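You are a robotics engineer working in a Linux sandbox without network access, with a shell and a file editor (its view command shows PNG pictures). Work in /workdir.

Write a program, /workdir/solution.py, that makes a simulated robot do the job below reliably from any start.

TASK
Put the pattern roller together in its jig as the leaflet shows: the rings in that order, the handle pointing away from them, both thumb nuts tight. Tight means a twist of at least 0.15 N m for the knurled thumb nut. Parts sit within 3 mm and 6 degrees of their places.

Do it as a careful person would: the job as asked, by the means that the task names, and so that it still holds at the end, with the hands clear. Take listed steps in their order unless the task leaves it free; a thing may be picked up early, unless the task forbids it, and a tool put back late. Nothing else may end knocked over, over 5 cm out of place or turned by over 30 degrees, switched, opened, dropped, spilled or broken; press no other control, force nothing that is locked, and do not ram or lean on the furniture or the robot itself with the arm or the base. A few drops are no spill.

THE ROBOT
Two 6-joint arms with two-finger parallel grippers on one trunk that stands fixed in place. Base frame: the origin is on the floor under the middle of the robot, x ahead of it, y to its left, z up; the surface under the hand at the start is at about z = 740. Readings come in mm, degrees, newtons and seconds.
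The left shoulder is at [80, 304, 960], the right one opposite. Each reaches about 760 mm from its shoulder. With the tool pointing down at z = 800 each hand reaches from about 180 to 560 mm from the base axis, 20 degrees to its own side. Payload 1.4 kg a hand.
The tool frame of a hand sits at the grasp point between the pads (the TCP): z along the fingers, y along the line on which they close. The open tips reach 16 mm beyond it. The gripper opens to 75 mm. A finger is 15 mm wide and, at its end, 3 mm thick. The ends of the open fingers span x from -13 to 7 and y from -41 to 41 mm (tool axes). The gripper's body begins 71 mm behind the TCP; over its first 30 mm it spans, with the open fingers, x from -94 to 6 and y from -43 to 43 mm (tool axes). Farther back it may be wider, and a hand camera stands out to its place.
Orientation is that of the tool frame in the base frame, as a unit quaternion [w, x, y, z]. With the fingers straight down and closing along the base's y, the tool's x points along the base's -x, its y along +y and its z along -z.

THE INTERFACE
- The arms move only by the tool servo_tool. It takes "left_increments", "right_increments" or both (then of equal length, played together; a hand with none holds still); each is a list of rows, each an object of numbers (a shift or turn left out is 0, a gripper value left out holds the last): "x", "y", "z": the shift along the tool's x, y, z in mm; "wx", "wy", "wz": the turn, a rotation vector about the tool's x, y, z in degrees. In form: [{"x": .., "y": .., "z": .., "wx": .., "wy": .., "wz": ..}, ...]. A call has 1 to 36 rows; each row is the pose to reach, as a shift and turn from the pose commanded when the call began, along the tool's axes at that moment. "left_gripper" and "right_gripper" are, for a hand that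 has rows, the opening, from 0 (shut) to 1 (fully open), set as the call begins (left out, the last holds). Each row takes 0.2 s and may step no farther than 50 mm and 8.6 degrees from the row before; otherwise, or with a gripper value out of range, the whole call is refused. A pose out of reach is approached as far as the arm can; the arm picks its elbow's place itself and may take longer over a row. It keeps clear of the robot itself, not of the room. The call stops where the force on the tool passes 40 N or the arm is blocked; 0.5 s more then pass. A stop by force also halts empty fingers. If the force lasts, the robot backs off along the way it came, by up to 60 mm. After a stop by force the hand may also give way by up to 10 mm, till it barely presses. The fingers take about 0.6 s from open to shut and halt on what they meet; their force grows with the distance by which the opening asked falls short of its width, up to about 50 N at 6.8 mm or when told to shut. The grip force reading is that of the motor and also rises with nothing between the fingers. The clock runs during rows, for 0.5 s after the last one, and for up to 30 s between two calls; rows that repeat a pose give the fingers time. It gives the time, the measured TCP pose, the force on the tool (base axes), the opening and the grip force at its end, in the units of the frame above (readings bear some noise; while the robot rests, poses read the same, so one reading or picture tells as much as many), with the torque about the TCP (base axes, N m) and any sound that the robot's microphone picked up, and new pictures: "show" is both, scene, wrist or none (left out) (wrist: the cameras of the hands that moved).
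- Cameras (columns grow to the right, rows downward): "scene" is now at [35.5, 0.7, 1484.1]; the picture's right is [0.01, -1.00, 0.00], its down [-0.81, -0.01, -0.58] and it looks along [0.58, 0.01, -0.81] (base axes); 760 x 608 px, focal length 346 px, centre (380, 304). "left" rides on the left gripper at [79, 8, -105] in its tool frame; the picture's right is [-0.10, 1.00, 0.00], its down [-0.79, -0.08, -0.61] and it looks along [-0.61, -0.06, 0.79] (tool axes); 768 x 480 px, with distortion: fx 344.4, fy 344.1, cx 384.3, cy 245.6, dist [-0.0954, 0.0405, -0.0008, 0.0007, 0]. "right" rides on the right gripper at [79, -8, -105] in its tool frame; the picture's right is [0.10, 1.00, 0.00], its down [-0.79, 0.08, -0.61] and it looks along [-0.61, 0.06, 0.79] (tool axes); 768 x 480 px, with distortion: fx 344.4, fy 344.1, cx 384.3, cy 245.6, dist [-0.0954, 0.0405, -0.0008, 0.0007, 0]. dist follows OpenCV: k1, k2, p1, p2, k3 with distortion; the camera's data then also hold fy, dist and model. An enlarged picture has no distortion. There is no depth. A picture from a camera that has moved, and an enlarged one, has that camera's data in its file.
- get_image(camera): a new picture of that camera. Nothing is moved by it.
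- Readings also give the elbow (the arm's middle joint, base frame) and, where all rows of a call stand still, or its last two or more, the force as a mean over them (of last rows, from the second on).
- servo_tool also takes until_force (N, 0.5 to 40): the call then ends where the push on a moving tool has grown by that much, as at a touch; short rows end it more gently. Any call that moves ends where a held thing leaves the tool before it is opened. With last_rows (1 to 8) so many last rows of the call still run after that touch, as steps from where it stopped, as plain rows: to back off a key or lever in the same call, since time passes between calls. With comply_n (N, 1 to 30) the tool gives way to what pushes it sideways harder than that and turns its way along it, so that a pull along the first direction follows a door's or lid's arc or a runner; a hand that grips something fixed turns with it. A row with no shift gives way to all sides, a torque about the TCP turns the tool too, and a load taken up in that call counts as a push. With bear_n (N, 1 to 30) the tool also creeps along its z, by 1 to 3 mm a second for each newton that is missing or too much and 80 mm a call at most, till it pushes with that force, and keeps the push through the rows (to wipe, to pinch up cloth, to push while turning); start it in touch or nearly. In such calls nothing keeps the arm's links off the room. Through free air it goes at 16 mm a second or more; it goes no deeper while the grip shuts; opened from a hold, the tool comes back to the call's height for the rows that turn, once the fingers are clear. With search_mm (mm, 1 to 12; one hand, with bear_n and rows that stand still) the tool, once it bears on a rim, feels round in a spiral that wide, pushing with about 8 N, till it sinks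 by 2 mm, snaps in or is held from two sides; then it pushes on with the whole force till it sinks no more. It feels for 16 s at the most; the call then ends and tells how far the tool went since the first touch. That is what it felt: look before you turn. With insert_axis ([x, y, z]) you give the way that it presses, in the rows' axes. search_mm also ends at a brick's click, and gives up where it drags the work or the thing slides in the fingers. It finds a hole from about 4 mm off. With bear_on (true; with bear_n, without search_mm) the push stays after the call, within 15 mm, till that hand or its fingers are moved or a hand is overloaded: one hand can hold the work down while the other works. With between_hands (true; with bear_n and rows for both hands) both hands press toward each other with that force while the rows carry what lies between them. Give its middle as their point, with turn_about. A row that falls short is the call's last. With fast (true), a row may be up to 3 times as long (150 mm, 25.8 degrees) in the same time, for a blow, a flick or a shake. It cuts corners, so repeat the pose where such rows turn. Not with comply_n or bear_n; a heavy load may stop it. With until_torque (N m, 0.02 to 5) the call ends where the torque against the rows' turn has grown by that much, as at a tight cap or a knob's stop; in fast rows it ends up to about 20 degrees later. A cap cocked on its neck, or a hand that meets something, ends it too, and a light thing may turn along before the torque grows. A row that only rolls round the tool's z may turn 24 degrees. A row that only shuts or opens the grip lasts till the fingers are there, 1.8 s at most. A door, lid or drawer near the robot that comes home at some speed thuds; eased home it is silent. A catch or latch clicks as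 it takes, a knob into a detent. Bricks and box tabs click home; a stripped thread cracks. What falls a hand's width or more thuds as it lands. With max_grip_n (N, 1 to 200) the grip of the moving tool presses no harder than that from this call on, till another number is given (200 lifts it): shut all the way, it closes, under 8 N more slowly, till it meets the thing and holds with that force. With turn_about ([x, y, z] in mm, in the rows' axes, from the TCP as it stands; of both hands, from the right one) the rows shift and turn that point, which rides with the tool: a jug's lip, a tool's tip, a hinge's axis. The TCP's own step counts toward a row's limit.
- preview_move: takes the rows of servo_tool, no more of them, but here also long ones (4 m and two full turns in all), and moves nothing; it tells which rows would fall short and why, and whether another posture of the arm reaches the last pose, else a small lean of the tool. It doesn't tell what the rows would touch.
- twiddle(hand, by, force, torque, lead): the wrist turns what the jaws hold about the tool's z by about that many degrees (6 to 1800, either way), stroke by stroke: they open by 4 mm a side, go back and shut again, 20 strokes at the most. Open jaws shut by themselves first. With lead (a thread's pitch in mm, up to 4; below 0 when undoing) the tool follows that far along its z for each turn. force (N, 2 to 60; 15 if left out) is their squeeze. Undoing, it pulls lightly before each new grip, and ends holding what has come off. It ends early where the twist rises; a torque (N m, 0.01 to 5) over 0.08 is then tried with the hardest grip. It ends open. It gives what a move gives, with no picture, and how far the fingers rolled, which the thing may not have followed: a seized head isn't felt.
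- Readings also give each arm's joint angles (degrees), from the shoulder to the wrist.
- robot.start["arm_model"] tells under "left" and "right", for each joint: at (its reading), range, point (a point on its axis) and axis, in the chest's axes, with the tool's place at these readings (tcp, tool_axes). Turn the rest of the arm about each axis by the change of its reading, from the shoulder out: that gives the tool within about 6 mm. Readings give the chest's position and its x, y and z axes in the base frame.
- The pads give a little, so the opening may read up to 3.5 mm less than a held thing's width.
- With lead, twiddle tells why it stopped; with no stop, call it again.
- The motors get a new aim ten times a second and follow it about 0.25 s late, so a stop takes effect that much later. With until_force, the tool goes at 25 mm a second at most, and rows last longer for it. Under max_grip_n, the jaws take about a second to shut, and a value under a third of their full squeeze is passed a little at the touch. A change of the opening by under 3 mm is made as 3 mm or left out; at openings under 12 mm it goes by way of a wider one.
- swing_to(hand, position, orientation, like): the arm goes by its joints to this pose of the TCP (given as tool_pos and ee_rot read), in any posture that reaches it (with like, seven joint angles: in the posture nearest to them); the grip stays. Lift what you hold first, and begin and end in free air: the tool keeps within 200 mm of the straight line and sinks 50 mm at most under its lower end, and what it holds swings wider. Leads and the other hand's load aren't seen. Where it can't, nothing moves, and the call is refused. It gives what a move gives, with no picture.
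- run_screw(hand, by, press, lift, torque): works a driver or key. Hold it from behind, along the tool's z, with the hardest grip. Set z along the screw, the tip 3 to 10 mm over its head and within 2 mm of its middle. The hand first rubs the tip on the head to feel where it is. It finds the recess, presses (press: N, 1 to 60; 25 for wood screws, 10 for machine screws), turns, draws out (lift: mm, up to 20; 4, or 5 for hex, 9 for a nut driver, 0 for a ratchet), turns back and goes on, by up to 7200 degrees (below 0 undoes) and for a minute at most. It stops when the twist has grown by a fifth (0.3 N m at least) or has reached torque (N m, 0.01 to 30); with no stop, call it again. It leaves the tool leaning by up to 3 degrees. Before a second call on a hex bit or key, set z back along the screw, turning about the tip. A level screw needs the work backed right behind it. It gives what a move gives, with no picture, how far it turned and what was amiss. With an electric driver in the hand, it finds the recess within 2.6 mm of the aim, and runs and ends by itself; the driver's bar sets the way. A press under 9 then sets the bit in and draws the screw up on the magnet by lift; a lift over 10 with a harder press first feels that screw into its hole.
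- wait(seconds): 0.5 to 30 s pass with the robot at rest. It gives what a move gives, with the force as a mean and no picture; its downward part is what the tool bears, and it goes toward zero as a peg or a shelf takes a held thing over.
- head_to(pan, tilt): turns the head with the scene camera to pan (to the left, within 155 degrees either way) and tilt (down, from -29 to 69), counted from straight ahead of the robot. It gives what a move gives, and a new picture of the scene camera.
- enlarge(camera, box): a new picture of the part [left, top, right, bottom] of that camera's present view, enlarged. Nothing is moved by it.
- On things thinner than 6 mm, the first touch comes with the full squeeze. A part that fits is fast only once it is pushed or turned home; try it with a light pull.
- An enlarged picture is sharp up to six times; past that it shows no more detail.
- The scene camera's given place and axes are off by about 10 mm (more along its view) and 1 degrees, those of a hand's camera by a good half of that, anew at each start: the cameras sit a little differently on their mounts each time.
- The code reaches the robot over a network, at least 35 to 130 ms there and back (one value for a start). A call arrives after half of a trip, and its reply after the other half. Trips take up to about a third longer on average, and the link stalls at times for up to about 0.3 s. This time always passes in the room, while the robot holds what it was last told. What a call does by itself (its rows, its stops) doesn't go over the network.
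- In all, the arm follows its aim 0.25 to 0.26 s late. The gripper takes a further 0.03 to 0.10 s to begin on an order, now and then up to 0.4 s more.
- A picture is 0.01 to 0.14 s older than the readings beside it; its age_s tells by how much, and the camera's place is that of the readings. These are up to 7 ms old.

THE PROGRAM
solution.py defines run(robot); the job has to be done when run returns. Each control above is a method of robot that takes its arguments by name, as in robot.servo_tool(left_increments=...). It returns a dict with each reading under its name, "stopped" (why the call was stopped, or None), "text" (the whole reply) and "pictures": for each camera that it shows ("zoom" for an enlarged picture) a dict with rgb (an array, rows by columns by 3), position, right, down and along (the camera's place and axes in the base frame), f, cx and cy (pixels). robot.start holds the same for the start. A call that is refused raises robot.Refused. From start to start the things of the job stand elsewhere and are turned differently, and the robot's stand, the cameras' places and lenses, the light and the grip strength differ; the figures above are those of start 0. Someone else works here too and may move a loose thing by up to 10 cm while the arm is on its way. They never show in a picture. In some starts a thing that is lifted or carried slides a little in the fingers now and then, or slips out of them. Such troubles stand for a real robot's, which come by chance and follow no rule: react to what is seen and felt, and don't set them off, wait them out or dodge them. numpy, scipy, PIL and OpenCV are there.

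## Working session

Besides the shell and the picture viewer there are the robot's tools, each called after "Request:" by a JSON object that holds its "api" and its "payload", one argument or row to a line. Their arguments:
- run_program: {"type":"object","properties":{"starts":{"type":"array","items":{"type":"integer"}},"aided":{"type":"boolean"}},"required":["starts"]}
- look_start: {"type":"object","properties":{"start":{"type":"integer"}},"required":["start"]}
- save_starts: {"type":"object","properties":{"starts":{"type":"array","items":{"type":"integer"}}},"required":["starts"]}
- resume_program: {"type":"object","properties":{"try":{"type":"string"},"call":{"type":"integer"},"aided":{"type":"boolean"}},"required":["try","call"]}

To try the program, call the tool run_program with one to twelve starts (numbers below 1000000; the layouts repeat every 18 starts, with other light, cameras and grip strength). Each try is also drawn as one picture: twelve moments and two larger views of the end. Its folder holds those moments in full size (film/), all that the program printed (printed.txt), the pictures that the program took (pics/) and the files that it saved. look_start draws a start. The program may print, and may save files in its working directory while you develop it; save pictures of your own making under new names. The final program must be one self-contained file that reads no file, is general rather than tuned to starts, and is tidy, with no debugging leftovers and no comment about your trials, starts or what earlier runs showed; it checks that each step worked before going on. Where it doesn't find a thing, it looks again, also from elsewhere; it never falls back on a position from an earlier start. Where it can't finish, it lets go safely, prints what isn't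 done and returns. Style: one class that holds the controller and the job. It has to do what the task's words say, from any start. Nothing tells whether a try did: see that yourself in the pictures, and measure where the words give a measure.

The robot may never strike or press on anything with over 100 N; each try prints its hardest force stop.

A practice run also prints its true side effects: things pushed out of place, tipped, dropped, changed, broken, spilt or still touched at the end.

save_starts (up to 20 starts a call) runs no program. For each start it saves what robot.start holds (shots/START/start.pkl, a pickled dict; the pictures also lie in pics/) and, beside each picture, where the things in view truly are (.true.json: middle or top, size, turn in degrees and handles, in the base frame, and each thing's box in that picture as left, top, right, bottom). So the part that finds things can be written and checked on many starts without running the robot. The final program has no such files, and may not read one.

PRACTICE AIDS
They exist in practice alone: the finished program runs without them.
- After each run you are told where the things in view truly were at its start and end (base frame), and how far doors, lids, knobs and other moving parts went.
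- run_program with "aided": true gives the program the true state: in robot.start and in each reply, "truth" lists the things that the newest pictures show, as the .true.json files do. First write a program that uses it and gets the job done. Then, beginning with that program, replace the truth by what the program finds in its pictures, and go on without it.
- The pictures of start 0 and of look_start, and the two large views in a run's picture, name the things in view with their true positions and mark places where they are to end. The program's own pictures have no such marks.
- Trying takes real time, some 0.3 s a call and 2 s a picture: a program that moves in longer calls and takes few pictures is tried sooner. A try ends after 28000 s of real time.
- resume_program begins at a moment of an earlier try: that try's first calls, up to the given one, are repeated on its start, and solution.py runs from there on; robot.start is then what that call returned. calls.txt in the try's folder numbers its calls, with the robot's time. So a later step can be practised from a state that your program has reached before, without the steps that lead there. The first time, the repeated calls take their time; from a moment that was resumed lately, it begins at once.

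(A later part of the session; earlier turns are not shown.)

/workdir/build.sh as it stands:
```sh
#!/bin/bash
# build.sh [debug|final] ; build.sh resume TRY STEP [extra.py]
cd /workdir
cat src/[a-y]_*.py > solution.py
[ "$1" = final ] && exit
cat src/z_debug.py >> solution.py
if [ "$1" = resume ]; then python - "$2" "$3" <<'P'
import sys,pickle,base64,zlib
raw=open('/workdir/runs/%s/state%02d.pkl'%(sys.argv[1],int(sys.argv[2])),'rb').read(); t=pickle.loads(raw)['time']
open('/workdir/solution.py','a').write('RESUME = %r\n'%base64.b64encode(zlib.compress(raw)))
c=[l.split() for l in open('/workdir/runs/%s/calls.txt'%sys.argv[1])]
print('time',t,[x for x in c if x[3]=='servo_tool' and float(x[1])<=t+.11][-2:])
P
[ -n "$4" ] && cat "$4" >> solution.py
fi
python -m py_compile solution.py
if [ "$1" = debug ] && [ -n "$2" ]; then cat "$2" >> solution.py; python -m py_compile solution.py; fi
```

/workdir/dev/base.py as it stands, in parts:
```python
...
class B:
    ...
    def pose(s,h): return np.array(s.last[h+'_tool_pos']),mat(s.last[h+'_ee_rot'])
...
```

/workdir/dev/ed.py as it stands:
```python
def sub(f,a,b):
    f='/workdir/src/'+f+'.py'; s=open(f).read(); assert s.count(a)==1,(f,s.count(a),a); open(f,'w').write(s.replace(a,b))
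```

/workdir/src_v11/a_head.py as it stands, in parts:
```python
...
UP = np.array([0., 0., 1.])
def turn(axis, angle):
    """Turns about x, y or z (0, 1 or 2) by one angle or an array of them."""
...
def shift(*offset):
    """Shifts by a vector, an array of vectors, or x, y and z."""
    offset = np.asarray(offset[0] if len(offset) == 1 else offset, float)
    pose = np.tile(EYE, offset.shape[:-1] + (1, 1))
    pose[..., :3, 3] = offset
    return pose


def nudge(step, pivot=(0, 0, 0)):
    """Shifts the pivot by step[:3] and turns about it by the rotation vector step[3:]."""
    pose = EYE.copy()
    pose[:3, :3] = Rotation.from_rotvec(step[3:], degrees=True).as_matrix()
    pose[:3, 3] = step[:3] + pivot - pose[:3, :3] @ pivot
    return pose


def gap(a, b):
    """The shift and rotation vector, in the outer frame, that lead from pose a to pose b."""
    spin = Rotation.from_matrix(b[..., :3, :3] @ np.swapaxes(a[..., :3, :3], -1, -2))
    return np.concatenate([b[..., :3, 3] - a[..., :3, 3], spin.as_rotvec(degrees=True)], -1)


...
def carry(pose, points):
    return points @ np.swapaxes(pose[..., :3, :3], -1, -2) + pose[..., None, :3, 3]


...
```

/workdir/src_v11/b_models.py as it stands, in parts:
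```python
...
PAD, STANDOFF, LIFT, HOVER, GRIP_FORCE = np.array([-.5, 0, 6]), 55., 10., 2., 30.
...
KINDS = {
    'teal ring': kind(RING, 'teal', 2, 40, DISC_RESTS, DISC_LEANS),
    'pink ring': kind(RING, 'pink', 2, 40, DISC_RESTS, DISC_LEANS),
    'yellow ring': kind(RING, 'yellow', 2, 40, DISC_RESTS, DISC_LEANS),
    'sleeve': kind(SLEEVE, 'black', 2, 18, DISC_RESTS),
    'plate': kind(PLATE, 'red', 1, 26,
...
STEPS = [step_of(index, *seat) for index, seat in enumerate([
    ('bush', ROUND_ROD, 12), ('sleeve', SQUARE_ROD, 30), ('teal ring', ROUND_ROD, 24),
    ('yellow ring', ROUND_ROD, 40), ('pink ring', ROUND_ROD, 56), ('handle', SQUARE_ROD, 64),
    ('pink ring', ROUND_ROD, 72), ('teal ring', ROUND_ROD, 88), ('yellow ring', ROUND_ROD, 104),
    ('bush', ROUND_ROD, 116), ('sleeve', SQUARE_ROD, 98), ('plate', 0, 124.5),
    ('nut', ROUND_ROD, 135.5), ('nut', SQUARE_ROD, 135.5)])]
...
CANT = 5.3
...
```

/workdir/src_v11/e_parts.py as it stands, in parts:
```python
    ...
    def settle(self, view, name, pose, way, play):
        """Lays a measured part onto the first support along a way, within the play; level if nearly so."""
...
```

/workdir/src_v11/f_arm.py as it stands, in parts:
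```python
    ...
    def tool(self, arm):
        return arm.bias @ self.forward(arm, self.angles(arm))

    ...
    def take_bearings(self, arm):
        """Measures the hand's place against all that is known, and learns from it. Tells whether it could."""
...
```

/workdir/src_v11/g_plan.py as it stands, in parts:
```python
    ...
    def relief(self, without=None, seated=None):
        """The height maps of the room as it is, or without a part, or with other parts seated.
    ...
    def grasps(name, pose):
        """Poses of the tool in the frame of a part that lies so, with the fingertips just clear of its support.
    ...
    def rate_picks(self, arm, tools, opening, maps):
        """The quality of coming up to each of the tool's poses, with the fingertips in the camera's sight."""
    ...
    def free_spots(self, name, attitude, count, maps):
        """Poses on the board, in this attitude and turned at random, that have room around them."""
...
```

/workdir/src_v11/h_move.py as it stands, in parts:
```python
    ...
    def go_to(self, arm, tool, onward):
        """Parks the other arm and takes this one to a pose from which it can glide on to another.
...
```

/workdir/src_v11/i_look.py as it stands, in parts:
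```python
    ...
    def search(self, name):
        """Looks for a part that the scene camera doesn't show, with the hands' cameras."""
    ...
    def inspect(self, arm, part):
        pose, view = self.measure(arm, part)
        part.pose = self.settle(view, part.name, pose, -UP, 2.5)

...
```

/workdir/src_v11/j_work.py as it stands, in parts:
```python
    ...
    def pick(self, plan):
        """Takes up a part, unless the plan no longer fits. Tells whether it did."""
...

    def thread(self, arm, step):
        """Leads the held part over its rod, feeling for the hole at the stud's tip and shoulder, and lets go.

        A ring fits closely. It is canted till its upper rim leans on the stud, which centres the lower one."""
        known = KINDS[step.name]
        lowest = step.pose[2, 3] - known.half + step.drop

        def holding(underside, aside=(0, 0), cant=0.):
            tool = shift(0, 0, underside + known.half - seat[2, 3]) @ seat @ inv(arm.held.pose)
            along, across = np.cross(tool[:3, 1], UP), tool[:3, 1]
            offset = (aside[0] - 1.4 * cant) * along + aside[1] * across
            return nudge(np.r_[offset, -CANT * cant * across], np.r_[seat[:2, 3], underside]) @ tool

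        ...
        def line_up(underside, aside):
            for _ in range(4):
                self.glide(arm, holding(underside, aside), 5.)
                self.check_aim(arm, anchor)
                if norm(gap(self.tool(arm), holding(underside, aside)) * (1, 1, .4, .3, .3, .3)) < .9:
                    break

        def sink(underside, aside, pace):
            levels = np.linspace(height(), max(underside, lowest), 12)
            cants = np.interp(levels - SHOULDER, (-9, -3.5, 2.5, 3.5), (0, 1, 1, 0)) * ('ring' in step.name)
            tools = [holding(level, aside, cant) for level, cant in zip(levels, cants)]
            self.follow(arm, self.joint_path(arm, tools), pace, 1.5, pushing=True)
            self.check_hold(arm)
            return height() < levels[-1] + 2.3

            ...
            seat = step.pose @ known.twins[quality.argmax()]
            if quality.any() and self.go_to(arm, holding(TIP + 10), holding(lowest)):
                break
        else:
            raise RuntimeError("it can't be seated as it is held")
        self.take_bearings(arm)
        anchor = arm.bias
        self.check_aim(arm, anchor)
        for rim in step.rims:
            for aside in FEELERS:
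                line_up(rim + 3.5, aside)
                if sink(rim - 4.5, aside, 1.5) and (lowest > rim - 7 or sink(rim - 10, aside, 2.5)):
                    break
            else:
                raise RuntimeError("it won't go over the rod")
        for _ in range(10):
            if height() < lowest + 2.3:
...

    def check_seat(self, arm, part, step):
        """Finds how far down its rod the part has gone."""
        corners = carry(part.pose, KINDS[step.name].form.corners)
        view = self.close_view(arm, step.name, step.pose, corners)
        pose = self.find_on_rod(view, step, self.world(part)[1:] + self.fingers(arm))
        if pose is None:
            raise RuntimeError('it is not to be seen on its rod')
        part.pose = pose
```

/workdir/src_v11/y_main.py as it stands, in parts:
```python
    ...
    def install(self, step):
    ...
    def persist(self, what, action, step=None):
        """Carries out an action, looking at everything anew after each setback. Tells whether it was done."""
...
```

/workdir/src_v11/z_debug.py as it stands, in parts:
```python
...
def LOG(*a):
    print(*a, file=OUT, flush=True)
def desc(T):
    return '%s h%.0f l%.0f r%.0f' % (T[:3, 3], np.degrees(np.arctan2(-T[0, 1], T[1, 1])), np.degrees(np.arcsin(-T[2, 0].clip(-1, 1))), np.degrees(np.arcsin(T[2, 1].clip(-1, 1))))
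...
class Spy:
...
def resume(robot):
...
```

```bash
cd /workdir && cat > dev/ring86.py <<'P'

def run(robot):
    self = resume(Spy(robot))
    try:
        self.seated = [Record(name=t.name, pose=t.pose) for t in STEPS[:8]]
        ring = min((p for p in self.parts if p.name == 'yellow ring'), key=lambda p: p.pose[0, 3])
        keep = lambda p: p is ring or p.name in ('nut', 'plate') or (p.name == 'bush' and p.pose[0, 3] > 50) or (p.name == 'sleeve' and p.pose[1, 3] > -200)
        self.parts = [p for p in self.parts if keep(p)]
        arm = self.arms[0]
        self.take_bearings(arm)
        self.inspect(arm, ring)
        G = self.grasps(ring.name, ring.pose)
        g = G[norm(gap(ring.pose @ G, self.tool(arm)), axis=1).argmin()]
        LOG('grasp', desc(g), 'miss', gap(ring.pose @ g, self.tool(arm)))
        self.approach = lambda plan: True
        self.pick(Record(arm=arm, part=ring, grasp=g, opening=55))
        del self.approach
        LOG('held', desc(inv(arm.held.pose)))
        self.thread(arm, STEPS[8])
        print('threaded')
    except Exception:
        LOG(traceback.format_exc()); print('CRASH', traceback.format_exc().splitlines()[-1])
P
./build.sh resume 054_start86 0 dev/ring86.py
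```

```text
time 94.0 [['66', '89.4', 's', 'servo_tool'], ['69', '94.0', 's', 'servo_tool']]
```

Request:
{"api": "resume_program", "payload": {
  "try": "053_start86",
  "call": 455,
  "aided": true
}}

```text
start 86: the program ran to its end; ended at 547 s after 45 calls; force stops 0; side effects: none; picture: runs/055_start86/film.png
truly, at the start (base frame, mm): white bush middle [476.0, 144.0, 756.0], turned 34.0 degrees; teal pattern ring middle [357.0, 432.0, 760.0], turned 30.0 degrees; yellow pattern ring middle [241.0, 143.0, 760.0], turned 178.0 degrees; pink pattern ring middle [468.0, 280.0, 760.0], turned 37.0 degrees; pink pattern ring middle [237.0, 49.0, 760.0], turned 174.0 degrees; teal pattern ring middle [480.0, 384.0, 760.0], turned 124.0 degrees; yellow pattern ring middle [229.0, 290.0, 758.0], turned 78.0 degrees; white bush middle [326.0, 138.0, 756.0], turned 89.0 degrees; black sleeve middle [284.0, -202.0, 774.0], turned -146.0 degrees; black sleeve middle [300.0, -81.0, 774.0], turned -142.0 degrees; wooden handle middle [410.0, -131.0, 764.0], turned -93.0 degrees; side plate middle [350.0, -130.0, 761.0], turned -87.0 degrees; knurled thumb nut middle [304.0, 51.0, 759.0], turned -117.0 degrees; knurled thumb nut middle [290.0, -2.0, 759.0], turned -111.0 degrees; roller frame middle [420.0, 90.0, 823.0], turned -90.0 degrees; roller project board middle [385.0, 70.0, 753.0], turned -90.0 degrees
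truly, at the end (base frame, mm): white bush middle [476.0, 144.0, 756.0], turned 34.0 degrees; teal pattern ring middle [420.0, 115.0, 840.0], turned -61.0 degrees; yellow pattern ring middle [420.0, 114.0, 792.0], turned 180.0 degrees; pink pattern ring middle [420.0, 115.0, 824.0], turned -60.0 degrees; pink pattern ring middle [420.0, 115.0, 808.0], turned 165.0 degrees; teal pattern ring middle [421.0, 115.0, 776.0], turned 37.0 degrees; yellow pattern ring middle [420.0, 115.0, 856.0], turned 174.0 degrees; white bush middle [420.0, 115.0, 764.0], turned 127.0 degrees; black sleeve middle [421.0, 65.0, 782.0], turned -161.0 degrees; black sleeve middle [300.0, -81.0, 774.0], turned -142.0 degrees; wooden handle middle [420.0, 14.0, 815.0], turned -90.0 degrees; side plate middle [350.0, -130.0, 761.0], turned -87.0 degrees; knurled thumb nut middle [304.0, 51.0, 759.0], turned -117.0 degrees; knurled thumb nut middle [290.0, -2.0, 759.0], turned -111.0 degrees; roller frame middle [420.0, 90.0, 823.0], turned -90.0 degrees; roller project board middle [385.0, 70.0, 753.0], turned -90.0 degrees
threaded
```

```bash
cd /workdir && cut -c1-230 runs/055_start86/out.txt
```

```text
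 505.0 take_bearings: left True off [-0.2  0.9  0.1  0.1 -0.1 -0.1] bias [0.1 0.3 0.2] q3 133 v [0. 0. 0.] [95]
 505.0 inspect: yellow ring [-155.5  219.9    5.5] ax[-36.    0.2] yaw-159.8 moved [-0.3 -0.3 -0.4 -1.7  0.5 -1.2] #1 TRUE [-156.  220.    6.] t35 y78.0 [90 89]
grasp [-4.   2.3 14.1] h150 l-55 r0 miss [ 0.3  0.   0.2 -2.1 -0.2  3.1]
 507.1 gauge_squash: scale 0.967 [95 93 93]
 508.5 check_hold:  slid [-0.1  0.   0.2  0.4] w 37.4 F [ 0.  0. -1.] #2 TRUE [-156.  220.   14.] t35 y78.0 [94 94]
held [-4.1  2.3 13.9] h150 l-54 r0
       travel left to [ 34.9  49.7 173.7] h90 l-54 r0 pace [ 4. 36. 36.]
 514.8 take_bearings: left True off [-0.2  0.1 -0.6 -0.1  0.3 -0.1] bias [-0.2  0.4 -0.3] q3 110 v [0. 0. 0.] [83]
 514.8 check_aim: [ -1.5  26.8 158.7] ax[ 0.3 -0.7] yaw-60.1 corr [-0.3  0.3  0.1] slid [ 0.   0.  -0.2 -0.3] F [-0. -1.  0.] #3 TRUE [ -2.  27. 158.] t0 y174.0 [98 98 89]
 516.8 check_aim: [  0.2  24.4 153.2] ax[-0.3 -0.3] yaw-60.0 corr [-0.1 -0.1  0. ] slid [ 0.   0.  -0.  -0.1] F [-0.  1.  1.] #4 TRUE [  0.  25. 153.] t1 y174.0 [98 98 86]
 519.0 check_hold: SINK [  0.8  25.  144.9] ax[0.2 0.1] yaw-60.1 slid [-0.  -0.   0.1  0.3] w 37.4 F [ 0. -0.  1.] #5 TRUE [  0.  25. 145.] t1 y174.0 [97 97]
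 520.6 check_hold: SINK [  0.8  24.3 140.7] ax[-0.1  0.1] yaw-59.9 slid [ 0.  -0.  -0.  -0.1] w 37.4 F [-1.  0.  1.] #6 TRUE [  0.  25. 141.] t1 y175.0 [97 97]
 521.9 check_aim: [  0.1  24.6 132. ] ax[0.3 0. ] yaw-60.0 corr [-0.4  0.2 -0.1] slid [ 0.   0.  -0.1 -0.2] F [-1. -1.  0.] #7 TRUE [  0.  25. 132.] t1 y174.0 [98 98 89]
 524.7 check_hold: SINK [ -0.3  20.6 128.6] ax[-0.1 -3.3] yaw-60.1 slid [-0.1 -0.   0.2  0.4] w 37.4 F [-1.  1.  3.] #8 TRUE [  1.  23. 129.] t3 y175.0 [95 96]
 526.1 check_aim: [  0.6  25.1 133.2] ax[-0.  -0.7] yaw-59.9 corr [-0.5  0.4 -0.4] slid [ 0.1  0.  -0.2 -0.5] F [-1. -1.  2.] #9 TRUE [  0.  25. 133.] t0 y175.0 [98 98 90]
 528.9 check_hold: SINK [ -0.5  21.5 127.8] ax[-0.2 -3.1] yaw-60.1 slid [-0.  -0.   0.1  0.2] w 37.4 F [-2.  1.  2.] #10 TRUE [  0.  24. 128.] t3 y174.0 [96 96]
 530.3 check_aim: [  0.1  23.5 132.7] ax[ 0.2 -0.4] yaw-60.0 corr [-0.2 -0.1  0.2] slid [-0.   0.  -0.1 -0.3] F [-0.  0.  1.] #11 TRUE [  0.  24. 132.] t0 y174.0 [97 97 87]
 533.2 check_hold: SINK [ -0.2  21.1 128.3] ax[-0.3 -3.1] yaw-60.2 slid [-0.  -0.   0.1  0.2] w 37.4 F [-3.  1.  3.] #12 TRUE [  1.  24. 128.] t3 y174.0 [96 96]
 534.6 check_aim: [  0.   24.5 132.8] ax[-0.  -0.5] yaw-60.0 corr [-0.5  0.1  0.1] slid [ 0.1  0.  -0.2 -0.4] F [-1. -2.  1.] #13 TRUE [  0.  25. 132.] t0 y174.0 [98 98 86]
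 535.8 check_aim: [  0.   26.7 132.5] ax[0.  0.2] yaw-60.5 corr [-0.5  0.2 -0.2] slid [ 0.1  0.  -0.1 -0.1] F [-4. -2. -0.] #14 TRUE [  0.  27. 132.] t1 y174.0 [97 97 92]
 537.0 check_aim: [ -0.2  26.7 131.5] ax[-0.3  0.3] yaw-60.4 corr [-0.9  0.4  0. ] slid [-0.  0.  0.  0.] F [ 0. -0.  0.] #15 TRUE [  0.  27. 131.] t1 y174.0 [97 97 90]
 538.2 check_aim: [ -0.1  26.5 131.6] ax[-0.2  0.4] yaw-60.3 corr [-0.8  0.9 -0.5] slid [ 0.  -0.   0.   0.1] F [ 2.  0. -2.] #16 TRUE [  0.  26. 131.] t1 y174.0 [95 96 91]
 541.1 check_hold: SINK [ -0.3  23.4 126.4] ax[-0.1 -3.8] yaw-59.9 slid [-0.1 -0.   0.1  0.1] w 37.4 F [ 4.  1. -1.] #17 TRUE [  0.  24. 126.] t4 y175.0 [96 96]
 543.2 check_hold: SINK [ -0.4  25.8 119.1] ax[-0.   0.1] yaw-59.7 slid [-0.   0.   0.1  0.2] w 37.4 F [ 1.  0. -0.] #18 TRUE [  0.  25. 119.] t0 y175.0 [96 96]
       release at [ 34.5  50.5 133. ] h90 l-55 r0 [ 34.6  45.8 119.1] ax[-0.   0.1] yaw-59.7
 546.4 find_on_rod: -0.5672276422690175 score 0.88 at seat 0.87 median 0.15 #19 TRUE [  0.  25. 104.] t0 y174.0 [24 82 82]
```

```bash
cd /workdir && ls runs/*/out.txt | tr '\n' ' '; cat > dev/cants.py <<'P'
import re,glob,sys,numpy as np
rows=[]
for f in sorted(glob.glob('/workdir/runs/*/out.txt')):
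    if int(f.split('/')[-2][:3])<int(sys.argv[1]): continue
    name=None; seq=[]; lean=None
    def flush():
        if seq and name and 'ring' in name: print(f.split('/')[-2], name, lean, ' '.join('%.1f/%.1f'%s for s in seq)); rows.append(list(seq))
    name='ring' if '055' in f else None
    for l in open(f):
        m=re.match(r'===== step \d+ (.*?) time',l)
        if m: flush(); name=m[1]; seq=[]
        m=re.search(r'release at .*? (h\S+ l\S+)',l)
        if m: lean=m[1]
        m=re.search(r'SINK \[(.*?)\] ax\[(.*?)\]',l)
        if m:
            p=np.array(m[1].split(),float); a=np.array(m[2].split(),float)
            if 122.5<p[2]<131: seq.append((p[2],np.hypot(*a)))
    flush()
print(np.bincount([len(r) for r in rows]))
P
python dev/cants.py 18 | tail -130
```

```text
runs/006_start10/out.txt runs/007_start10/out.txt runs/008_start10/out.txt runs/009_start8/out.txt runs/013_start5/out.txt runs/014_start2/out.txt runs/014_start5/out.txt runs/015_start5/out.txt runs/016_start5/out.txt runs/017_start5/out.txt runs/018_start5/out.txt runs/019_start5/out.txt runs/020_start5/out.txt runs/021_start5/out.txt runs/022_start5/out.txt runs/023_start5/out.txt runs/024_start19/out.txt runs/024_start21/out.txt runs/024_start25/out.txt runs/024_start27/out.txt runs/024_start5/out.txt runs/026_start0/out.txt runs/026_start1/out.txt runs/026_start14/out.txt runs/026_start2/out.txt runs/026_start3/out.txt runs/026_start4/out.txt runs/026_start7/out.txt runs/026_start8/out.txt runs/026_start9/out.txt runs/029_start14/out.txt runs/030_start14/out.txt runs/030_start9/out.txt runs/031_start9/out.txt runs/032_start9/out.txt runs/033_start9/out.txt runs/034_start14/out.txt runs/035_start37/out.txt runs/035_start41/out.txt runs/035_start42/out.txt runs/035_start43/out.txt runs/035_start45/out.txt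 runs/035_start46/out.txt runs/035_start47/out.txt runs/035_start48/out.txt runs/035_start49/out.txt runs/035_start51/out.txt runs/036_start45/out.txt runs/037_start52/out.txt runs/037_start53/out.txt runs/039_start70/out.txt runs/042_start69/out.txt runs/043_start69/out.txt runs/044_start69/out.txt runs/045_start69/out.txt runs/046_start5/out.txt runs/047_start5/out.txt runs/049_start1001/out.txt runs/049_start1002/out.txt runs/049_start1003/out.txt runs/049_start1004/out.txt runs/049_start1007/out.txt runs/049_start1009/out.txt runs/049_start1010/out.txt runs/049_start1011/out.txt runs/050_start81/out.txt runs/051_start81/out.txt runs/052_start81/out.txt runs/054_start86/out.txt runs/055_start86/out.txt 026_start4 teal ring h-60 l20 127.7/0.1 125.0/0.2
026_start4 yellow ring h-60 l20 124.9/0.2
026_start7 teal ring h-80 l30 127.8/0.2 127.9/0.2 127.6/0.2 127.6/0.5 122.9/0.3
026_start7 yellow ring h-60 l30 127.6/0.6 129.6/0.6 127.8/0.4 127.5/0.2 124.6/0.1
026_start7 pink ring h-60 l30 127.0/0.1 127.5/0.4 127.3/0.1 127.0/0.1 127.8/0.1 127.7/0.2 127.4/0.2 128.1/0.8 127.2/0.1 127.3/0.3 127.7/0.0 125.6/0.2
026_start8 teal ring h-80 l25 128.2/0.4 127.8/0.2 127.6/0.3 127.8/0.2 125.5/0.2
026_start8 yellow ring h-80 l25 125.4/0.2
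026_start8 pink ring h-70 l20 124.9/0.1
026_start8 pink ring h-70 l40 128.3/0.9 127.5/0.1 127.8/0.7 127.6/0.3 127.5/0.2 127.5/0.7 127.5/0.6 125.8/0.0
026_start8 teal ring h-70 l21 128.1/0.2 125.2/0.1
026_start8 yellow ring h-20 l47 124.1/0.1
026_start9 teal ring h-60 l40 125.0/0.2
026_start9 yellow ring h-50 l35 124.7/0.1
026_start9 pink ring h-50 l35 128.5/0.9 127.9/0.8 127.5/0.4 127.3/0.6 125.5/0.2
026_start9 pink ring h-30 l30 129.0/1.1 127.5/0.8 125.9/0.3
026_start9 teal ring h-46 l30 128.7/0.7 128.2/0.3 127.9/0.6 128.0/0.4 128.4/0.9 127.0/0.1 128.1/0.5 128.2/0.7 127.8/0.4 127.6/0.5 127.3/0.3 128.4/0.6
026_start9 teal ring h-20 l30 125.8/0.2
026_start9 yellow ring h-30 l30 125.0/0.2
030_start14 teal ring h-90 l20 124.4/4.8
030_start14 yellow ring h-100 l20 123.7/4.5
030_start14 pink ring h-90 l20 124.4/4.7
030_start14 pink ring h-90 l46 124.2/4.8
030_start14 teal ring h-91 l20 124.9/4.6
030_start14 yellow ring h90 l-53 125.4/4.4
030_start9 teal ring h-60 l41 124.9/5.0
030_start9 yellow ring h-50 l35 125.0/4.7
030_start9 pink ring h-50 l35 128.9/5.6 129.4/6.0 129.3/5.9 129.1/5.8 129.4/6.0 129.3/6.0 124.3/4.8
030_start9 pink ring h-20 l30 125.3/4.9
030_start9 teal ring h-30 l31 125.9/4.9
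030_start9 yellow ring h-30 l31 125.9/5.0
035_start37 teal ring h-80 l35 125.0/4.8
035_start37 yellow ring h-70 l30 124.8/4.8
035_start37 pink ring h-60 l25 124.9/5.0
035_start37 pink ring h-70 l31 125.6/5.0
035_start37 teal ring h50 l36 125.2/4.8
035_start37 yellow ring h40 l35 125.1/4.9
035_start41 teal ring h-90 l20 124.3/4.6
035_start41 yellow ring h-100 l20 123.8/4.9
035_start41 pink ring h-90 l20 125.6/4.6
035_start41 pink ring h-100 l20 124.4/4.4
035_start41 teal ring h-100 l20 123.9/4.7
035_start41 yellow ring h-70 l11 128.5/4.7 124.6/4.4
035_start42 teal ring h-80 l20 124.6/4.8
035_start42 yellow ring h-80 l20 124.2/4.5
035_start42 pink ring h-80 l20 123.8/4.7
035_start42 pink ring h-70 l20 124.4/4.6
035_start42 teal ring h-0 l35 123.9/4.8
035_start42 yellow ring h-80 l30 125.6/5.1
035_start43 teal ring h-81 l36 125.0/5.4
035_start43 yellow ring h-70 l30 123.0/4.5
035_start43 pink ring h-60 l31 125.7/4.9
035_start43 pink ring h-70 l30 125.4/5.3
035_start43 teal ring h-60 l31 126.4/5.0
035_start43 yellow ring h-80 l36 127.4/5.1 126.9/4.6 124.2/5.0
035_start45 teal ring h-60 l40 126.2/5.1
035_start45 yellow ring h-50 l35 124.7/4.8
035_start45 pink ring h-50 l36 130.2/5.7 130.3/5.9 128.4/5.4 129.3/5.4 129.5/5.6 125.2/4.7
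035_start45 pink ring h-20 l30 124.1/4.7
035_start45 teal ring h-20 l30 126.1/4.7
035_start45 yellow ring h-30 l30 125.2/4.7
035_start46 teal ring h-80 l25 123.7/4.7
035_start46 yellow ring h-80 l25 125.0/4.9
035_start46 pink ring h-70 l20 125.2/4.6
035_start46 pink ring h-40 l20 123.4/4.8
035_start46 teal ring h-40 l20 124.6/4.7
035_start46 yellow ring h-20 l10 123.8/4.3
035_start47 teal ring h-80 l30 126.7/4.7 125.3/4.8
035_start47 yellow ring h-80 l31 126.2/4.9
035_start47 pink ring h-60 l25 125.3/5.0
035_start47 pink ring h-60 l26 125.3/4.8
035_start47 teal ring h-60 l26 125.5/5.1
035_start47 yellow ring h-70 l25 125.9/4.9
035_start48 teal ring h-80 l35 125.7/5.0
035_start48 yellow ring h-70 l30 125.8/5.0
035_start48 pink ring h-70 l31 124.2/4.8
035_start48 pink ring h-60 l25 124.3/4.2
035_start48 teal ring h-50 l25 125.6/5.0
035_start48 yellow ring h-50 l25 125.1/4.6
035_start49 teal ring h-80 l20 125.3/4.9
035_start49 yellow ring h-80 l20 123.4/4.8
035_start49 pink ring h-81 l20 123.9/4.8
035_start49 pink ring h-70 l20 125.8/4.8
035_start49 teal ring h-70 l20 124.1/4.8
035_start49 yellow ring h-40 l20 123.9/4.5
035_start51 teal ring h-70 l35 124.4/4.5
035_start51 yellow ring h-60 l30 124.6/4.9
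035_start51 pink ring h-70 l31 124.7/5.0
035_start51 pink ring h-50 l25 126.5/4.6
035_start51 teal ring h-50 l26 125.4/4.8
035_start51 yellow ring h60 l46 129.0/4.4 128.9/5.0 127.5/5.0 128.9/4.7 126.3/4.4
037_start52 teal ring h-90 l21 124.3/4.8
037_start52 yellow ring h-110 l40 125.1/4.8
037_start52 pink ring h-89 l20 124.3/4.4
037_start52 pink ring h-100 l30 123.6/4.5
037_start52 teal ring h-40 l20 125.8/4.8
037_start52 yellow ring h-90 l25 125.7/4.8
037_start53 teal ring h-90 l20 125.2/4.8
037_start53 yellow ring h-80 l20 124.5/4.9
037_start53 pink ring h-80 l20 125.0/4.8
037_start53 pink ring h-90 l25 124.8/4.8
037_start53 teal ring h-30 l20 124.6/4.4
037_start53 yellow ring h-70 l20 123.5/4.4
046_start5 teal ring h-90 l20 122.7/5.0
046_start5 yellow ring h-100 l20 125.4/4.4
046_start5 pink ring h38 l8 125.1/4.4
046_start5 pink ring h-90 l20 124.1/4.5
046_start5 pink ring h-60 l40 124.5/4.2
046_start5 pink ring h-10 l35 126.2/4.6
046_start5 pink ring h-10 l40 124.5/4.7
046_start5 pink ring h70 l25 125.6/4.5
046_start5 pink ring h-10 l35 122.8/4.6
046_start5 pink ring h0 l35 125.6/4.7
046_start5 pink ring h-100 l25 124.8/4.6
046_start5 pink ring h-100 l36 124.0/4.7
046_start5 pink ring h-60 l40 126.0/4.6
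046_start5 teal ring h30 l20 123.8/4.4
046_start5 teal ring h-0 l34 124.5/4.5
046_start5 teal ring h0 l30 125.7/4.7
046_start5 teal ring h0 l36 123.8/4.7
046_start5 teal ring h-10 l40 124.4/4.4
046_start5 teal ring h-10 l40 125.6/4.2
046_start5 teal ring h-10 l40 123.9/4.1
046_start5 teal ring h-0 l35 125.4/4.7
046_start5 yellow ring h-100 l25 124.4/4.3
047_start5 pink ring h40 l15 124.5/4.5
047_start5 pink ring h-90 l20 123.6/4.5
047_start5 teal ring h-100 l20 122.8/4.8
047_start5 yellow ring h30 l15 124.7/4.6
055_start86 ring h90 l-55 128.6/3.3 127.8/3.1 128.3/3.1 126.4/3.8
[  0 136   7   6   1   7   1   2   2   1   0   0   6]
```

```bash
cd /workdir/dev && python - <<'P'
from ed import sub
sub('j_work', """            offset = (aside[0] - 1.4 * cant) * along + aside[1] * across
            return nudge(np.r_[offset, -CANT * cant * across], np.r_[seat[:2, 3], underside]) @ tool""",
"""            offset = (aside[0] - 1.4 * cant) * along + aside[1] * across
            return nudge(np.r_[offset, -(CANT + aside[2]) * cant * across], np.r_[seat[:2, 3], underside]) @ tool""")
sub('j_work', "def holding(underside, aside=(0, 0), cant=0.):", "def holding(underside, aside=FEELERS[0], cant=0.):")
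sub('j_work', "else 25), (0, 0), 4.):", "else 25), FEELERS[0], 4.):")
sub('b_models', """# Where to feel for a hole, along and across the camera's line of sight.
FEELERS = [(0, 0), (0, 0), (-.8, 0), (.8, 0), (0, 0), (-1.5, 0), (0, .6), (0, -.6), (1.5, 0), (-.8, 0),
           (-2.2, 0), (2.2, 0)]""",
"""# How to feel for a hole: shifts along and across the camera's line of sight, and what is added to a ring's cant.
FEELERS = [(0, 0, 0), (0, 0, 0), (-.8, 0, 0), (.8, 0, 0), (0, 0, 0), (-1.5, 0, 0), (0, .6, 0), (0, -.6, 0), (1.5, 0, 0), (-.8, 0, 0),
           (-2.2, 0, 0), (2.2, 0, 0)]""")
P
cd /workdir && python - <<'P'
s=open('dev/ring86.py').read()
src=open('src/j_work.py').read()
i=src.index('    def thread('); j=src.index('    def check_seat(')
t=src[i:j]
a=t.index("        for rim in step.rims:")
t=t[:a]+'''        rim = step.rims[0]
        for aside in FEELERS:
            line_up(rim + 3.5, aside)
            if sink(rim - 4.5, aside, 1.5) and sink(rim - 10, aside, 2.5): break
        rim = step.rims[1]; res = {}
        for rep in range(REPS):
            for k in self.dice.permutation(len(TESTS)):
                aside = TESTS[k]
                line_up(rim + 3.5, aside)
                ok = sink(rim - 4.5, aside, 1.5)
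                p = self.tool(arm) @ arm.held.pose
                ok = ok and sink(rim - 10, aside, 2.5)
                res.setdefault(aside, []).append('%s%.1f/%.1f' % ('+' if ok else '-', p[2, 3], np.degrees(np.arccos(abs(p[2, 2])))))
        for k in TESTS: print(k, *res[k])
'''
import textwrap
t=textwrap.dedent(t)
open('dev/cant86.py','w').write("\nREPS=4\nTESTS=[(a,0,c) for c in (0,1.5,3) for a in (-.8,0,.8)]\n"+t+"Roller.thread = thread\n"+s)
P
./build.sh resume 054_start86 0 dev/cant86.py
```

```text
time 94.0 [['66', '89.4', 's', 'servo_tool'], ['69', '94.0', 's', 'servo_tool']]
```

Request:
{"api": "resume_program", "payload": {
  "try": "053_start86",
  "call": 455,
  "aided": true
}}

```text
start 86: the program ran to its end; ended at 771 s after 260 calls; force stops 0; side effects: pb yellow is still touched; picture: runs/056_start86/film.png
truly, at the start (base frame, mm): white bush middle [476.0, 144.0, 756.0], turned 34.0 degrees; teal pattern ring middle [357.0, 432.0, 760.0], turned 30.0 degrees; yellow pattern ring middle [241.0, 143.0, 760.0], turned 178.0 degrees; pink pattern ring middle [468.0, 280.0, 760.0], turned 37.0 degrees; pink pattern ring middle [237.0, 49.0, 760.0], turned 174.0 degrees; teal pattern ring middle [480.0, 384.0, 760.0], turned 124.0 degrees; yellow pattern ring middle [229.0, 290.0, 758.0], turned 78.0 degrees; white bush middle [326.0, 138.0, 756.0], turned 89.0 degrees; black sleeve middle [284.0, -202.0, 774.0], turned -146.0 degrees; black sleeve middle [300.0, -81.0, 774.0], turned -142.0 degrees; wooden handle middle [410.0, -131.0, 764.0], turned -93.0 degrees; side plate middle [350.0, -130.0, 761.0], turned -87.0 degrees; knurled thumb nut middle [304.0, 51.0, 759.0], turned -117.0 degrees; knurled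 thumb nut middle [290.0, -2.0, 759.0], turned -111.0 degrees; roller frame middle [420.0, 90.0, 823.0], turned -90.0 degrees; roller project board middle [385.0, 70.0, 753.0], turned -90.0 degrees
truly, at the end (base frame, mm): white bush middle [476.0, 144.0, 756.0], turned 34.0 degrees; teal pattern ring middle [420.0, 115.0, 840.0], turned -61.0 degrees; yellow pattern ring middle [420.0, 114.0, 792.0], turned 180.0 degrees; pink pattern ring middle [420.0, 114.0, 824.0], turned -60.0 degrees; pink pattern ring middle [420.0, 115.0, 808.0], turned 165.0 degrees; teal pattern ring middle [421.0, 114.0, 776.0], turned 37.0 degrees; yellow pattern ring middle [421.0, 114.0, 880.0], turned 173.0 degrees; white bush middle [420.0, 114.0, 764.0], turned 127.0 degrees; black sleeve middle [421.0, 64.0, 782.0], turned -161.0 degrees; black sleeve middle [300.0, -81.0, 774.0], turned -142.0 degrees; wooden handle middle [420.0, 14.0, 815.0], turned -90.0 degrees; side plate middle [350.0, -130.0, 761.0], turned -87.0 degrees; knurled thumb nut middle [304.0, 51.0, 759.0], turned -117.0 degrees; knurled thumb nut middle [290.0, -2.0, 759.0], turned -111.0 degrees; roller frame middle [420.0, 90.0, 823.0], turned -90.0 degrees; roller project board middle [385.0, 70.0, 753.0], turned -90.0 degrees
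(-0.8, 0, 0) -128.6/3.4 -128.1/3.3 -128.6/2.8 -127.8/3.5
(0, 0, 0) +125.9/3.9 -128.0/3.5 +124.0/4.2 -128.4/2.7
(0.8, 0, 0) +126.2/4.2 -127.8/3.5 -127.8/3.3 -127.3/3.7
(-0.8, 0, 1.5) +125.6/5.2 -128.2/4.8 +124.9/5.1 -126.8/5.2
(0, 0, 1.5) -127.8/4.4 +124.5/4.9 +126.0/5.2 +124.3/5.0
(0.8, 0, 1.5) +125.0/4.7 +123.2/5.3 +126.5/5.1 +125.6/5.3
(-0.8, 0, 3) +125.4/6.3 +124.8/6.3 -127.3/7.1 +125.2/6.8
(0, 0, 3) +125.6/6.4 +124.5/6.3 +125.7/6.4 +126.0/6.2
(0.8, 0, 3) +125.2/6.2 +124.6/6.4 +126.4/6.6 +125.8/6.5
threaded
```

```bash
cd /workdir/dev && python - <<'P'
from ed import sub
sub('b_models', """FEELERS = [(0, 0, 0), (0, 0, 0), (-.8, 0, 0), (.8, 0, 0), (0, 0, 0), (-1.5, 0, 0), (0, .6, 0), (0, -.6, 0), (1.5, 0, 0), (-.8, 0, 0),
           (-2.2, 0, 0), (2.2, 0, 0)]""",
"""FEELERS = [(0, 0, 0), (0, 0, 2), (-.8, 0, 0), (.8, 0, 2), (0, 0, 3.5), (-1.5, 0, 0), (0, .6, 1), (0, -.6, 1),
           (1.5, 0, 3), (-.8, 0, -1), (-2.2, 0, 0), (2.2, 0, 1)]""")
sub('j_work', '''    def lay_down(self, arm, spots):
        """Lays the held part, which may slide in the fingers on the way, on the best of the spots."""
        opening, tools = KINDS[arm.held.name].width + 10, spots @ inv(arm.held.pose)
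        cloud = self.cloud(opening)
        spare = (carry(tools, cloud[:, :3])[..., 2] - cloud[:, 3]).min(1)
        tools = shift(np.clip(.8 - spare, .5, 8)[:, None] * UP) @ tools
        for _ in range(min(6, len(spots))):
            quality = self.rate_picks(arm, tools, opening, self.relief())
            tool = tools[quality.argmax()]
            if quality.any() and self.go_to(arm, shift(0, 0, 25) @ tool, tool):
                break
        else:
''', '''    def hover_over(self, arm, tools, opening):
        """Takes the hand over the best of the poses, raised till the fingers clear the board. Gives it, or None."""
        cloud = self.cloud(opening)
        spare = (carry(tools, cloud[:, :3])[..., 2] - cloud[:, 3]).min(1)
        tools = shift(np.clip(.8 - spare, .5, 8)[:, None] * UP) @ tools
        for _ in range(min(6, len(tools))):
            quality = self.rate_picks(arm, tools, opening, self.relief())
            if not quality.any():
                break
            tool = tools[quality.argmax()]
            if self.go_to(arm, shift(0, 0, 25) @ tool, tool):
                return tool

    def lay_down(self, arm, spots, tilts=(0,)):
        """Lays the held part, which may slide in the fingers on the way, on the best of the spots.

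        It is set down with the first of the tilts at which the hand has room, and left to settle."""
        opening = KINDS[arm.held.name].width + 10
        for swivel in shift(PAD) @ turn(1, tilts) @ shift(-PAD):
            tool = self.hover_over(arm, spots @ inv(arm.held.pose) @ swivel, opening)
            if tool is not None:
                break
        else:
''')
sub('y_main', """                    self.lay_down(arm, np.vstack([self.free_spots(name, way, 300, maps) for way in KINDS[name].sides]))
""", """                    spots = np.vstack([self.free_spots(name, way, 300, maps) for way in KINDS[name].sides])
                    self.lay_down(arm, spots, (0, -15, 15, -30, 30, -45, 45))
""")
P
cd /workdir && python - <<'P'
s=open('dev/ring86.py').read()
s=s.replace("""        self.thread(arm, STEPS[8])
        print('threaded')
""","""        saved = FEELERS[:]; FEELERS[:] = []
        def act():
            if not FEELERS:
                try: self.thread(arm, STEPS[8])
                finally: FEELERS[:] = saved
            self.install(STEPS[8])
        print(self.persist('Step 9', act, STEPS[8]))
""")
open('dev/lay86.py','w').write(s)
P
./build.sh resume 054_start86 0 dev/lay86.py
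```

```text
time 94.0 [['66', '89.4', 's', 'servo_tool'], ['69', '94.0', 's', 'servo_tool']]
```

Request:
{"api": "resume_program", "payload": {
  "try": "053_start86",
  "call": 455,
  "aided": true
}}

```text
start 86: the program ran to its end; ended at 509 s after 7 calls; force stops 0; side effects: pb yellow is still touched; picture: runs/057_start86/film.png
truly, at the start (base frame, mm): white bush middle [476.0, 144.0, 756.0], turned 34.0 degrees; teal pattern ring middle [357.0, 432.0, 760.0], turned 30.0 degrees; yellow pattern ring middle [241.0, 143.0, 760.0], turned 178.0 degrees; pink pattern ring middle [468.0, 280.0, 760.0], turned 37.0 degrees; pink pattern ring middle [237.0, 49.0, 760.0], turned 174.0 degrees; teal pattern ring middle [480.0, 384.0, 760.0], turned 124.0 degrees; yellow pattern ring middle [229.0, 290.0, 758.0], turned 78.0 degrees; white bush middle [326.0, 138.0, 756.0], turned 89.0 degrees; black sleeve middle [284.0, -202.0, 774.0], turned -146.0 degrees; black sleeve middle [300.0, -81.0, 774.0], turned -142.0 degrees; wooden handle middle [410.0, -131.0, 764.0], turned -93.0 degrees; side plate middle [350.0, -130.0, 761.0], turned -87.0 degrees; knurled thumb nut middle [304.0, 51.0, 759.0], turned -117.0 degrees; knurled thumb nut middle [290.0, -2.0, 759.0], turned -111.0 degrees; roller frame middle [420.0, 90.0, 823.0], turned -90.0 degrees; roller project board middle [385.0, 70.0, 753.0], turned -90.0 degrees
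truly, at the end (base frame, mm): white bush middle [476.0, 144.0, 756.0], turned 34.0 degrees; teal pattern ring middle [420.0, 115.0, 840.0], turned -62.0 degrees; yellow pattern ring middle [420.0, 115.0, 792.0], turned 179.0 degrees; pink pattern ring middle [420.0, 115.0, 824.0], turned -60.0 degrees; pink pattern ring middle [420.0, 115.0, 808.0], turned 165.0 degrees; teal pattern ring middle [420.0, 115.0, 776.0], turned 37.0 degrees; yellow pattern ring middle [229.0, 290.0, 766.0], turned 78.0 degrees; white bush middle [420.0, 115.0, 764.0], turned 126.0 degrees; black sleeve middle [420.0, 65.0, 782.0], turned -161.0 degrees; black sleeve middle [300.0, -81.0, 774.0], turned -142.0 degrees; wooden handle middle [420.0, 14.0, 815.0], turned -90.0 degrees; side plate middle [350.0, -130.0, 761.0], turned -87.0 degrees; knurled thumb nut middle [304.0, 51.0, 759.0], turned -117.0 degrees; knurled thumb nut middle [290.0, -2.0, 759.0], turned -111.0 degrees; roller project board middle [385.0, 70.0, 753.0], turned -90.0 degrees; roller frame middle [420.0, 90.0, 823.0], turned -90.0 degrees
CRASH IndexError: list index out of range
```

```bash
cd /workdir && sed -i 's/FEELERS\[0\]/(0, 0, 0)/' src/j_work.py && grep -n "(0, 0, 0)" src/j_work.py && ./build.sh resume 054_start86 0 dev/lay86.py
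```

```text
131:        def holding(underside, aside=(0, 0, 0), cant=0.):
175:            if not sink(height() - (12 if step.name == 'handle' else 25), (0, 0, 0), 4.):
time 94.0 [['66', '89.4', 's', 'servo_tool'], ['69', '94.0', 's', 'servo_tool']]
```

Request:
{"api": "resume_program", "payload": {
  "try": "053_start86",
  "call": 455,
  "aided": true
}}

```text
start 86: the program ran to its end; ended at 574 s after 71 calls; force stops 0; side effects: none; picture: runs/058_start86/film.png
truly, at the start (base frame, mm): white bush middle [476.0, 144.0, 756.0], turned 34.0 degrees; teal pattern ring middle [357.0, 432.0, 760.0], turned 30.0 degrees; yellow pattern ring middle [241.0, 143.0, 760.0], turned 178.0 degrees; pink pattern ring middle [468.0, 280.0, 760.0], turned 37.0 degrees; pink pattern ring middle [237.0, 49.0, 760.0], turned 174.0 degrees; teal pattern ring middle [480.0, 384.0, 760.0], turned 124.0 degrees; yellow pattern ring middle [229.0, 290.0, 758.0], turned 78.0 degrees; white bush middle [326.0, 138.0, 756.0], turned 89.0 degrees; black sleeve middle [284.0, -202.0, 774.0], turned -146.0 degrees; black sleeve middle [300.0, -81.0, 774.0], turned -142.0 degrees; wooden handle middle [410.0, -131.0, 764.0], turned -93.0 degrees; side plate middle [350.0, -130.0, 761.0], turned -87.0 degrees; knurled thumb nut middle [304.0, 51.0, 759.0], turned -117.0 degrees; knurled thumb nut middle [290.0, -2.0, 759.0], turned -111.0 degrees; roller frame middle [420.0, 90.0, 823.0], turned -90.0 degrees; roller project board middle [385.0, 70.0, 753.0], turned -90.0 degrees
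truly, at the end (base frame, mm): white bush middle [476.0, 144.0, 756.0], turned 34.0 degrees; teal pattern ring middle [420.0, 115.0, 840.0], turned -62.0 degrees; yellow pattern ring middle [420.0, 115.0, 792.0], turned 179.0 degrees; pink pattern ring middle [420.0, 115.0, 824.0], turned -60.0 degrees; pink pattern ring middle [420.0, 116.0, 808.0], turned 165.0 degrees; teal pattern ring middle [420.0, 115.0, 776.0], turned 36.0 degrees; yellow pattern ring middle [420.0, 115.0, 856.0], turned -172.0 degrees; white bush middle [420.0, 115.0, 764.0], turned 126.0 degrees; black sleeve middle [420.0, 65.0, 782.0], turned -161.0 degrees; black sleeve middle [300.0, -81.0, 774.0], turned -142.0 degrees; wooden handle middle [420.0, 14.0, 815.0], turned -90.0 degrees; side plate middle [350.0, -130.0, 761.0], turned -87.0 degrees; knurled thumb nut middle [304.0, 51.0, 759.0], turned -117.0 degrees; knurled thumb nut middle [290.0, -2.0, 759.0], turned -111.0 degrees; roller frame middle [420.0, 90.0, 823.0], turned -90.0 degrees; roller project board middle [385.0, 70.0, 753.0], turned -90.0 degrees
Step 9: it won't go over the rod
True
```

```bash
cd /workdir && cut -c1-220 runs/058_start86/out.txt | sed -n 7,50p
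```

```text
       travel left to [ 34.9  49.7 173.4] h90 l-55 r0 pace [ 4. 36. 36.]
 515.1 take_bearings: left True off [-0.3  0.  -0.4  0.   0.3 -0. ] bias [-0.3  0.4 -0. ] q3 110 v [0. 0. 0.] [85]
 515.1 check_aim: [ -2.1  26.9 158.8] ax[ 0.2 -0.5] yaw-60.5 corr [-0.4  0.4 -0. ] slid [-0.   0.  -0.   0.1] F [ 1. -0.  0.] #3 TRUE [ -2.  27. 159.] t0 y174.0 [98 98 91]
 515.1 !! thread: it won't go over the rod [84.6 97.7 97.7 90.7]
       travel left to [-109.2  113.3   48.2] h83 l-40 r0 pace [ 4. 31. 36.]
 521.2 take_bearings: left True off [-0.2 -0.2  0.4  0.   0.1  0. ] bias [-0.5  0.4  0.2] q3 144 v [0. 0. 0.] [83]
 521.2 check_hold:  slid [-0.  -0.   0.   0.1] w 37.4 F [-2.  0.  2.] #4 TRUE [-109.  109.   33.] t14 y169.0 [98 98]
       release at [-109.1  113.5   27.8] h84 l-40 r0 [-109.2  112.5   13.4] ax[ -1.5 -14.6] yaw-65.7
 526.5 inspect: yellow ring [-108.9  115.7    8.1] ax[ 0. -0.] yaw-66.5 moved [  0.3   3.2  -5.3 -14.6   1.5   0. ] #5 TRUE [-109.  116.    8.] t0 y168.0 [87 10]
       travel left to [-138.4  351.9  269. ] h2 l-1 r1 pace [ 4. 32. 36.]
 532.3 find_lean: None scores [13 14 14 16 23 18 20 22 25 26 33 41 48 61 70 64 46 33 26 19 22 20 16 11 11 12 13  8  8] 
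 532.3 find_on_rod: None score 0.17 at seat 0.16 median 0.05 #6 TRUE [ 0. 25. 40.] t0 y179.0 
 532.3 detect: bush [] [55 66 71]
 532.3 survey: #7 yellow ring [-108.  115.    8.]; sleeve [ -85. -151.   22.]; plate [ -35. -200.    9.]; nut [-81. -19.   7.]; nut [-95. -72.   7.]; bush [91. 74.  4.] [55 66 71]
===== step 8 yellow ring time 532.3 real 52 TRUE [ 0.  0. 71.] t0 y-90.0
       plan yellow ring left q0.99 open 55 [-107.5  117.7   18.7] h-110 l20 r0 
       travel left to [-101.1  135.4   70.3] h-110 l20 r-0 pace [ 4. 36. 36.]
 543.2 take_bearings: left True off [-0.4 -0.5 -0.2  0.1 -0.  -0. ] bias [-0.7 -0.1  0.1] q3 137 v [0. 0. 0.] [79 78 78]
 543.2 inspect: yellow ring [-108.7  115.4    8.1] ax[-0. -0.] yaw0.1 moved [-0.4  0.1 -0.   0.   0.  -0. ] #8 TRUE [-109.  116.    8.] t0 y168.0 [86 85]
 547.4 inspect: yellow ring [-108.7  115.2    8.1] ax[-0. -0.] yaw0.1 moved [-0.  -0.2  0.   0.  -0.   0. ] #9 TRUE [-109.  116.    8.] t0 y168.0 [88 88]
 552.4 gauge_squash: scale 0.972 [96 95 95]
 553.8 check_hold:  slid [-0. -0.  0. -0.] w 37.1 F [-0. -1. -1.] #10 TRUE [-109.  116.   17.] t0 y168.0 [95 95]
       travel left to [ 35.   47.6 171.6] h-90 l20 r-0 pace [ 4. 31. 36.]
 557.6 take_bearings: left True off [ 0.9  0.7 -0.1 -0.1 -0.1  0.1] bias [ 0.1  0.3 -0.1] q3 86 v [0. 0. 0.] [88]
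 557.6 check_aim: [  0.5  27.  161.3] ax[-0.4  0.2] yaw20.3 corr [-0.2  0.2  0.1] slid [-0.  0.  0. -0.] F [-2.  2. -1.] #11 TRUE [  1.  28. 162.] t0 y-171.0 [95 95 87]
 559.5 check_aim: [ -0.3  25.2 153.5] ax[0.1 0.1] yaw20.0 corr [-0.3 -0.   0.3] slid [-0. -0.  0. -0.] F [0. 0. 1.] #12 TRUE [  0.  26. 154.] t0 y-172.0 [96 96 91]
 561.7 check_hold: SINK [  0.2  24.2 145.2] ax[0.1 0.1] yaw20.0 slid [ 0.   0.  -0.1  0. ] w 37.1 F [ 0. -0.  1.] #13 TRUE [  0.  25. 146.] t0 y-172.0 [96 96]
 563.3 check_hold: SINK [ -0.5  24.3 139.1] ax[0.1 0.2] yaw20.0 slid [-0.  -0.   0.  -0.1] w 37.1 F [-0.  0.  0.] #14 TRUE [  0.  25. 140.] t0 y-172.0 [95 95]
 564.6 check_aim: [ -1.2  24.4 131.1] ax[ 0.5 -0. ] yaw19.9 corr [-0.4  0.   0.4] slid [0.  0.  0.  0.1] F [ 2. -1.  1.] #15 TRUE [ -1.  25. 131.] t0 y-172.0 [95 95 73]
 565.9 check_aim: [ -0.3  24.7 131.5] ax[0.1 0. ] yaw19.8 corr [-0.4  0.   0.3] slid [-0.  -0.   0.  -0.1] F [ 2. -2. -0.] #16 TRUE [  0.  25. 132.] t0 y-172.0 [95 95 75]
 568.5 check_hold: SINK [  0.3  25.7 124.9] ax[0.1 4.6] yaw19.9 slid [ 0.1 -0.  -0.   0.1] w 37.1 F [-2.  2. -0.] #17 TRUE [  1.  26. 125.] t5 y-171.0 [95 95]
 570.4 check_hold: SINK [ -0.5  25.  118.9] ax[-0.   0.1] yaw20.2 slid [-0. -0.  0. -0.] w 37.1 F [ 3. -0.  1.] #18 TRUE [  0.  25. 119.] t0 y-171.0 [95 95]
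       release at [ 34.6  47.6 130.7] h-90 l20 r0 [ 34.5  45.  118.9] ax[-0.   0.1] yaw20.2
 573.6 find_on_rod: -0.3125310433723172 score 0.84 at seat 0.83 median 0.12 #19 TRUE [  0.  25. 104.] t0 y-172.0 [81 81]
```

```bash
cd /workdir && ./build.sh final && python -m py_compile solution.py && awk 'length>120' solution.py; python -m pyflakes solution.py 2>/dev/null; cp solution.py final_v12.py; rm -rf src_v12; cp -r src src_v12; grep -n "open(\|pickle\|truth\|LOG\|DBG" solution.py; wc solution.py
```

```text
  1811  12255 100878 solution.py
```

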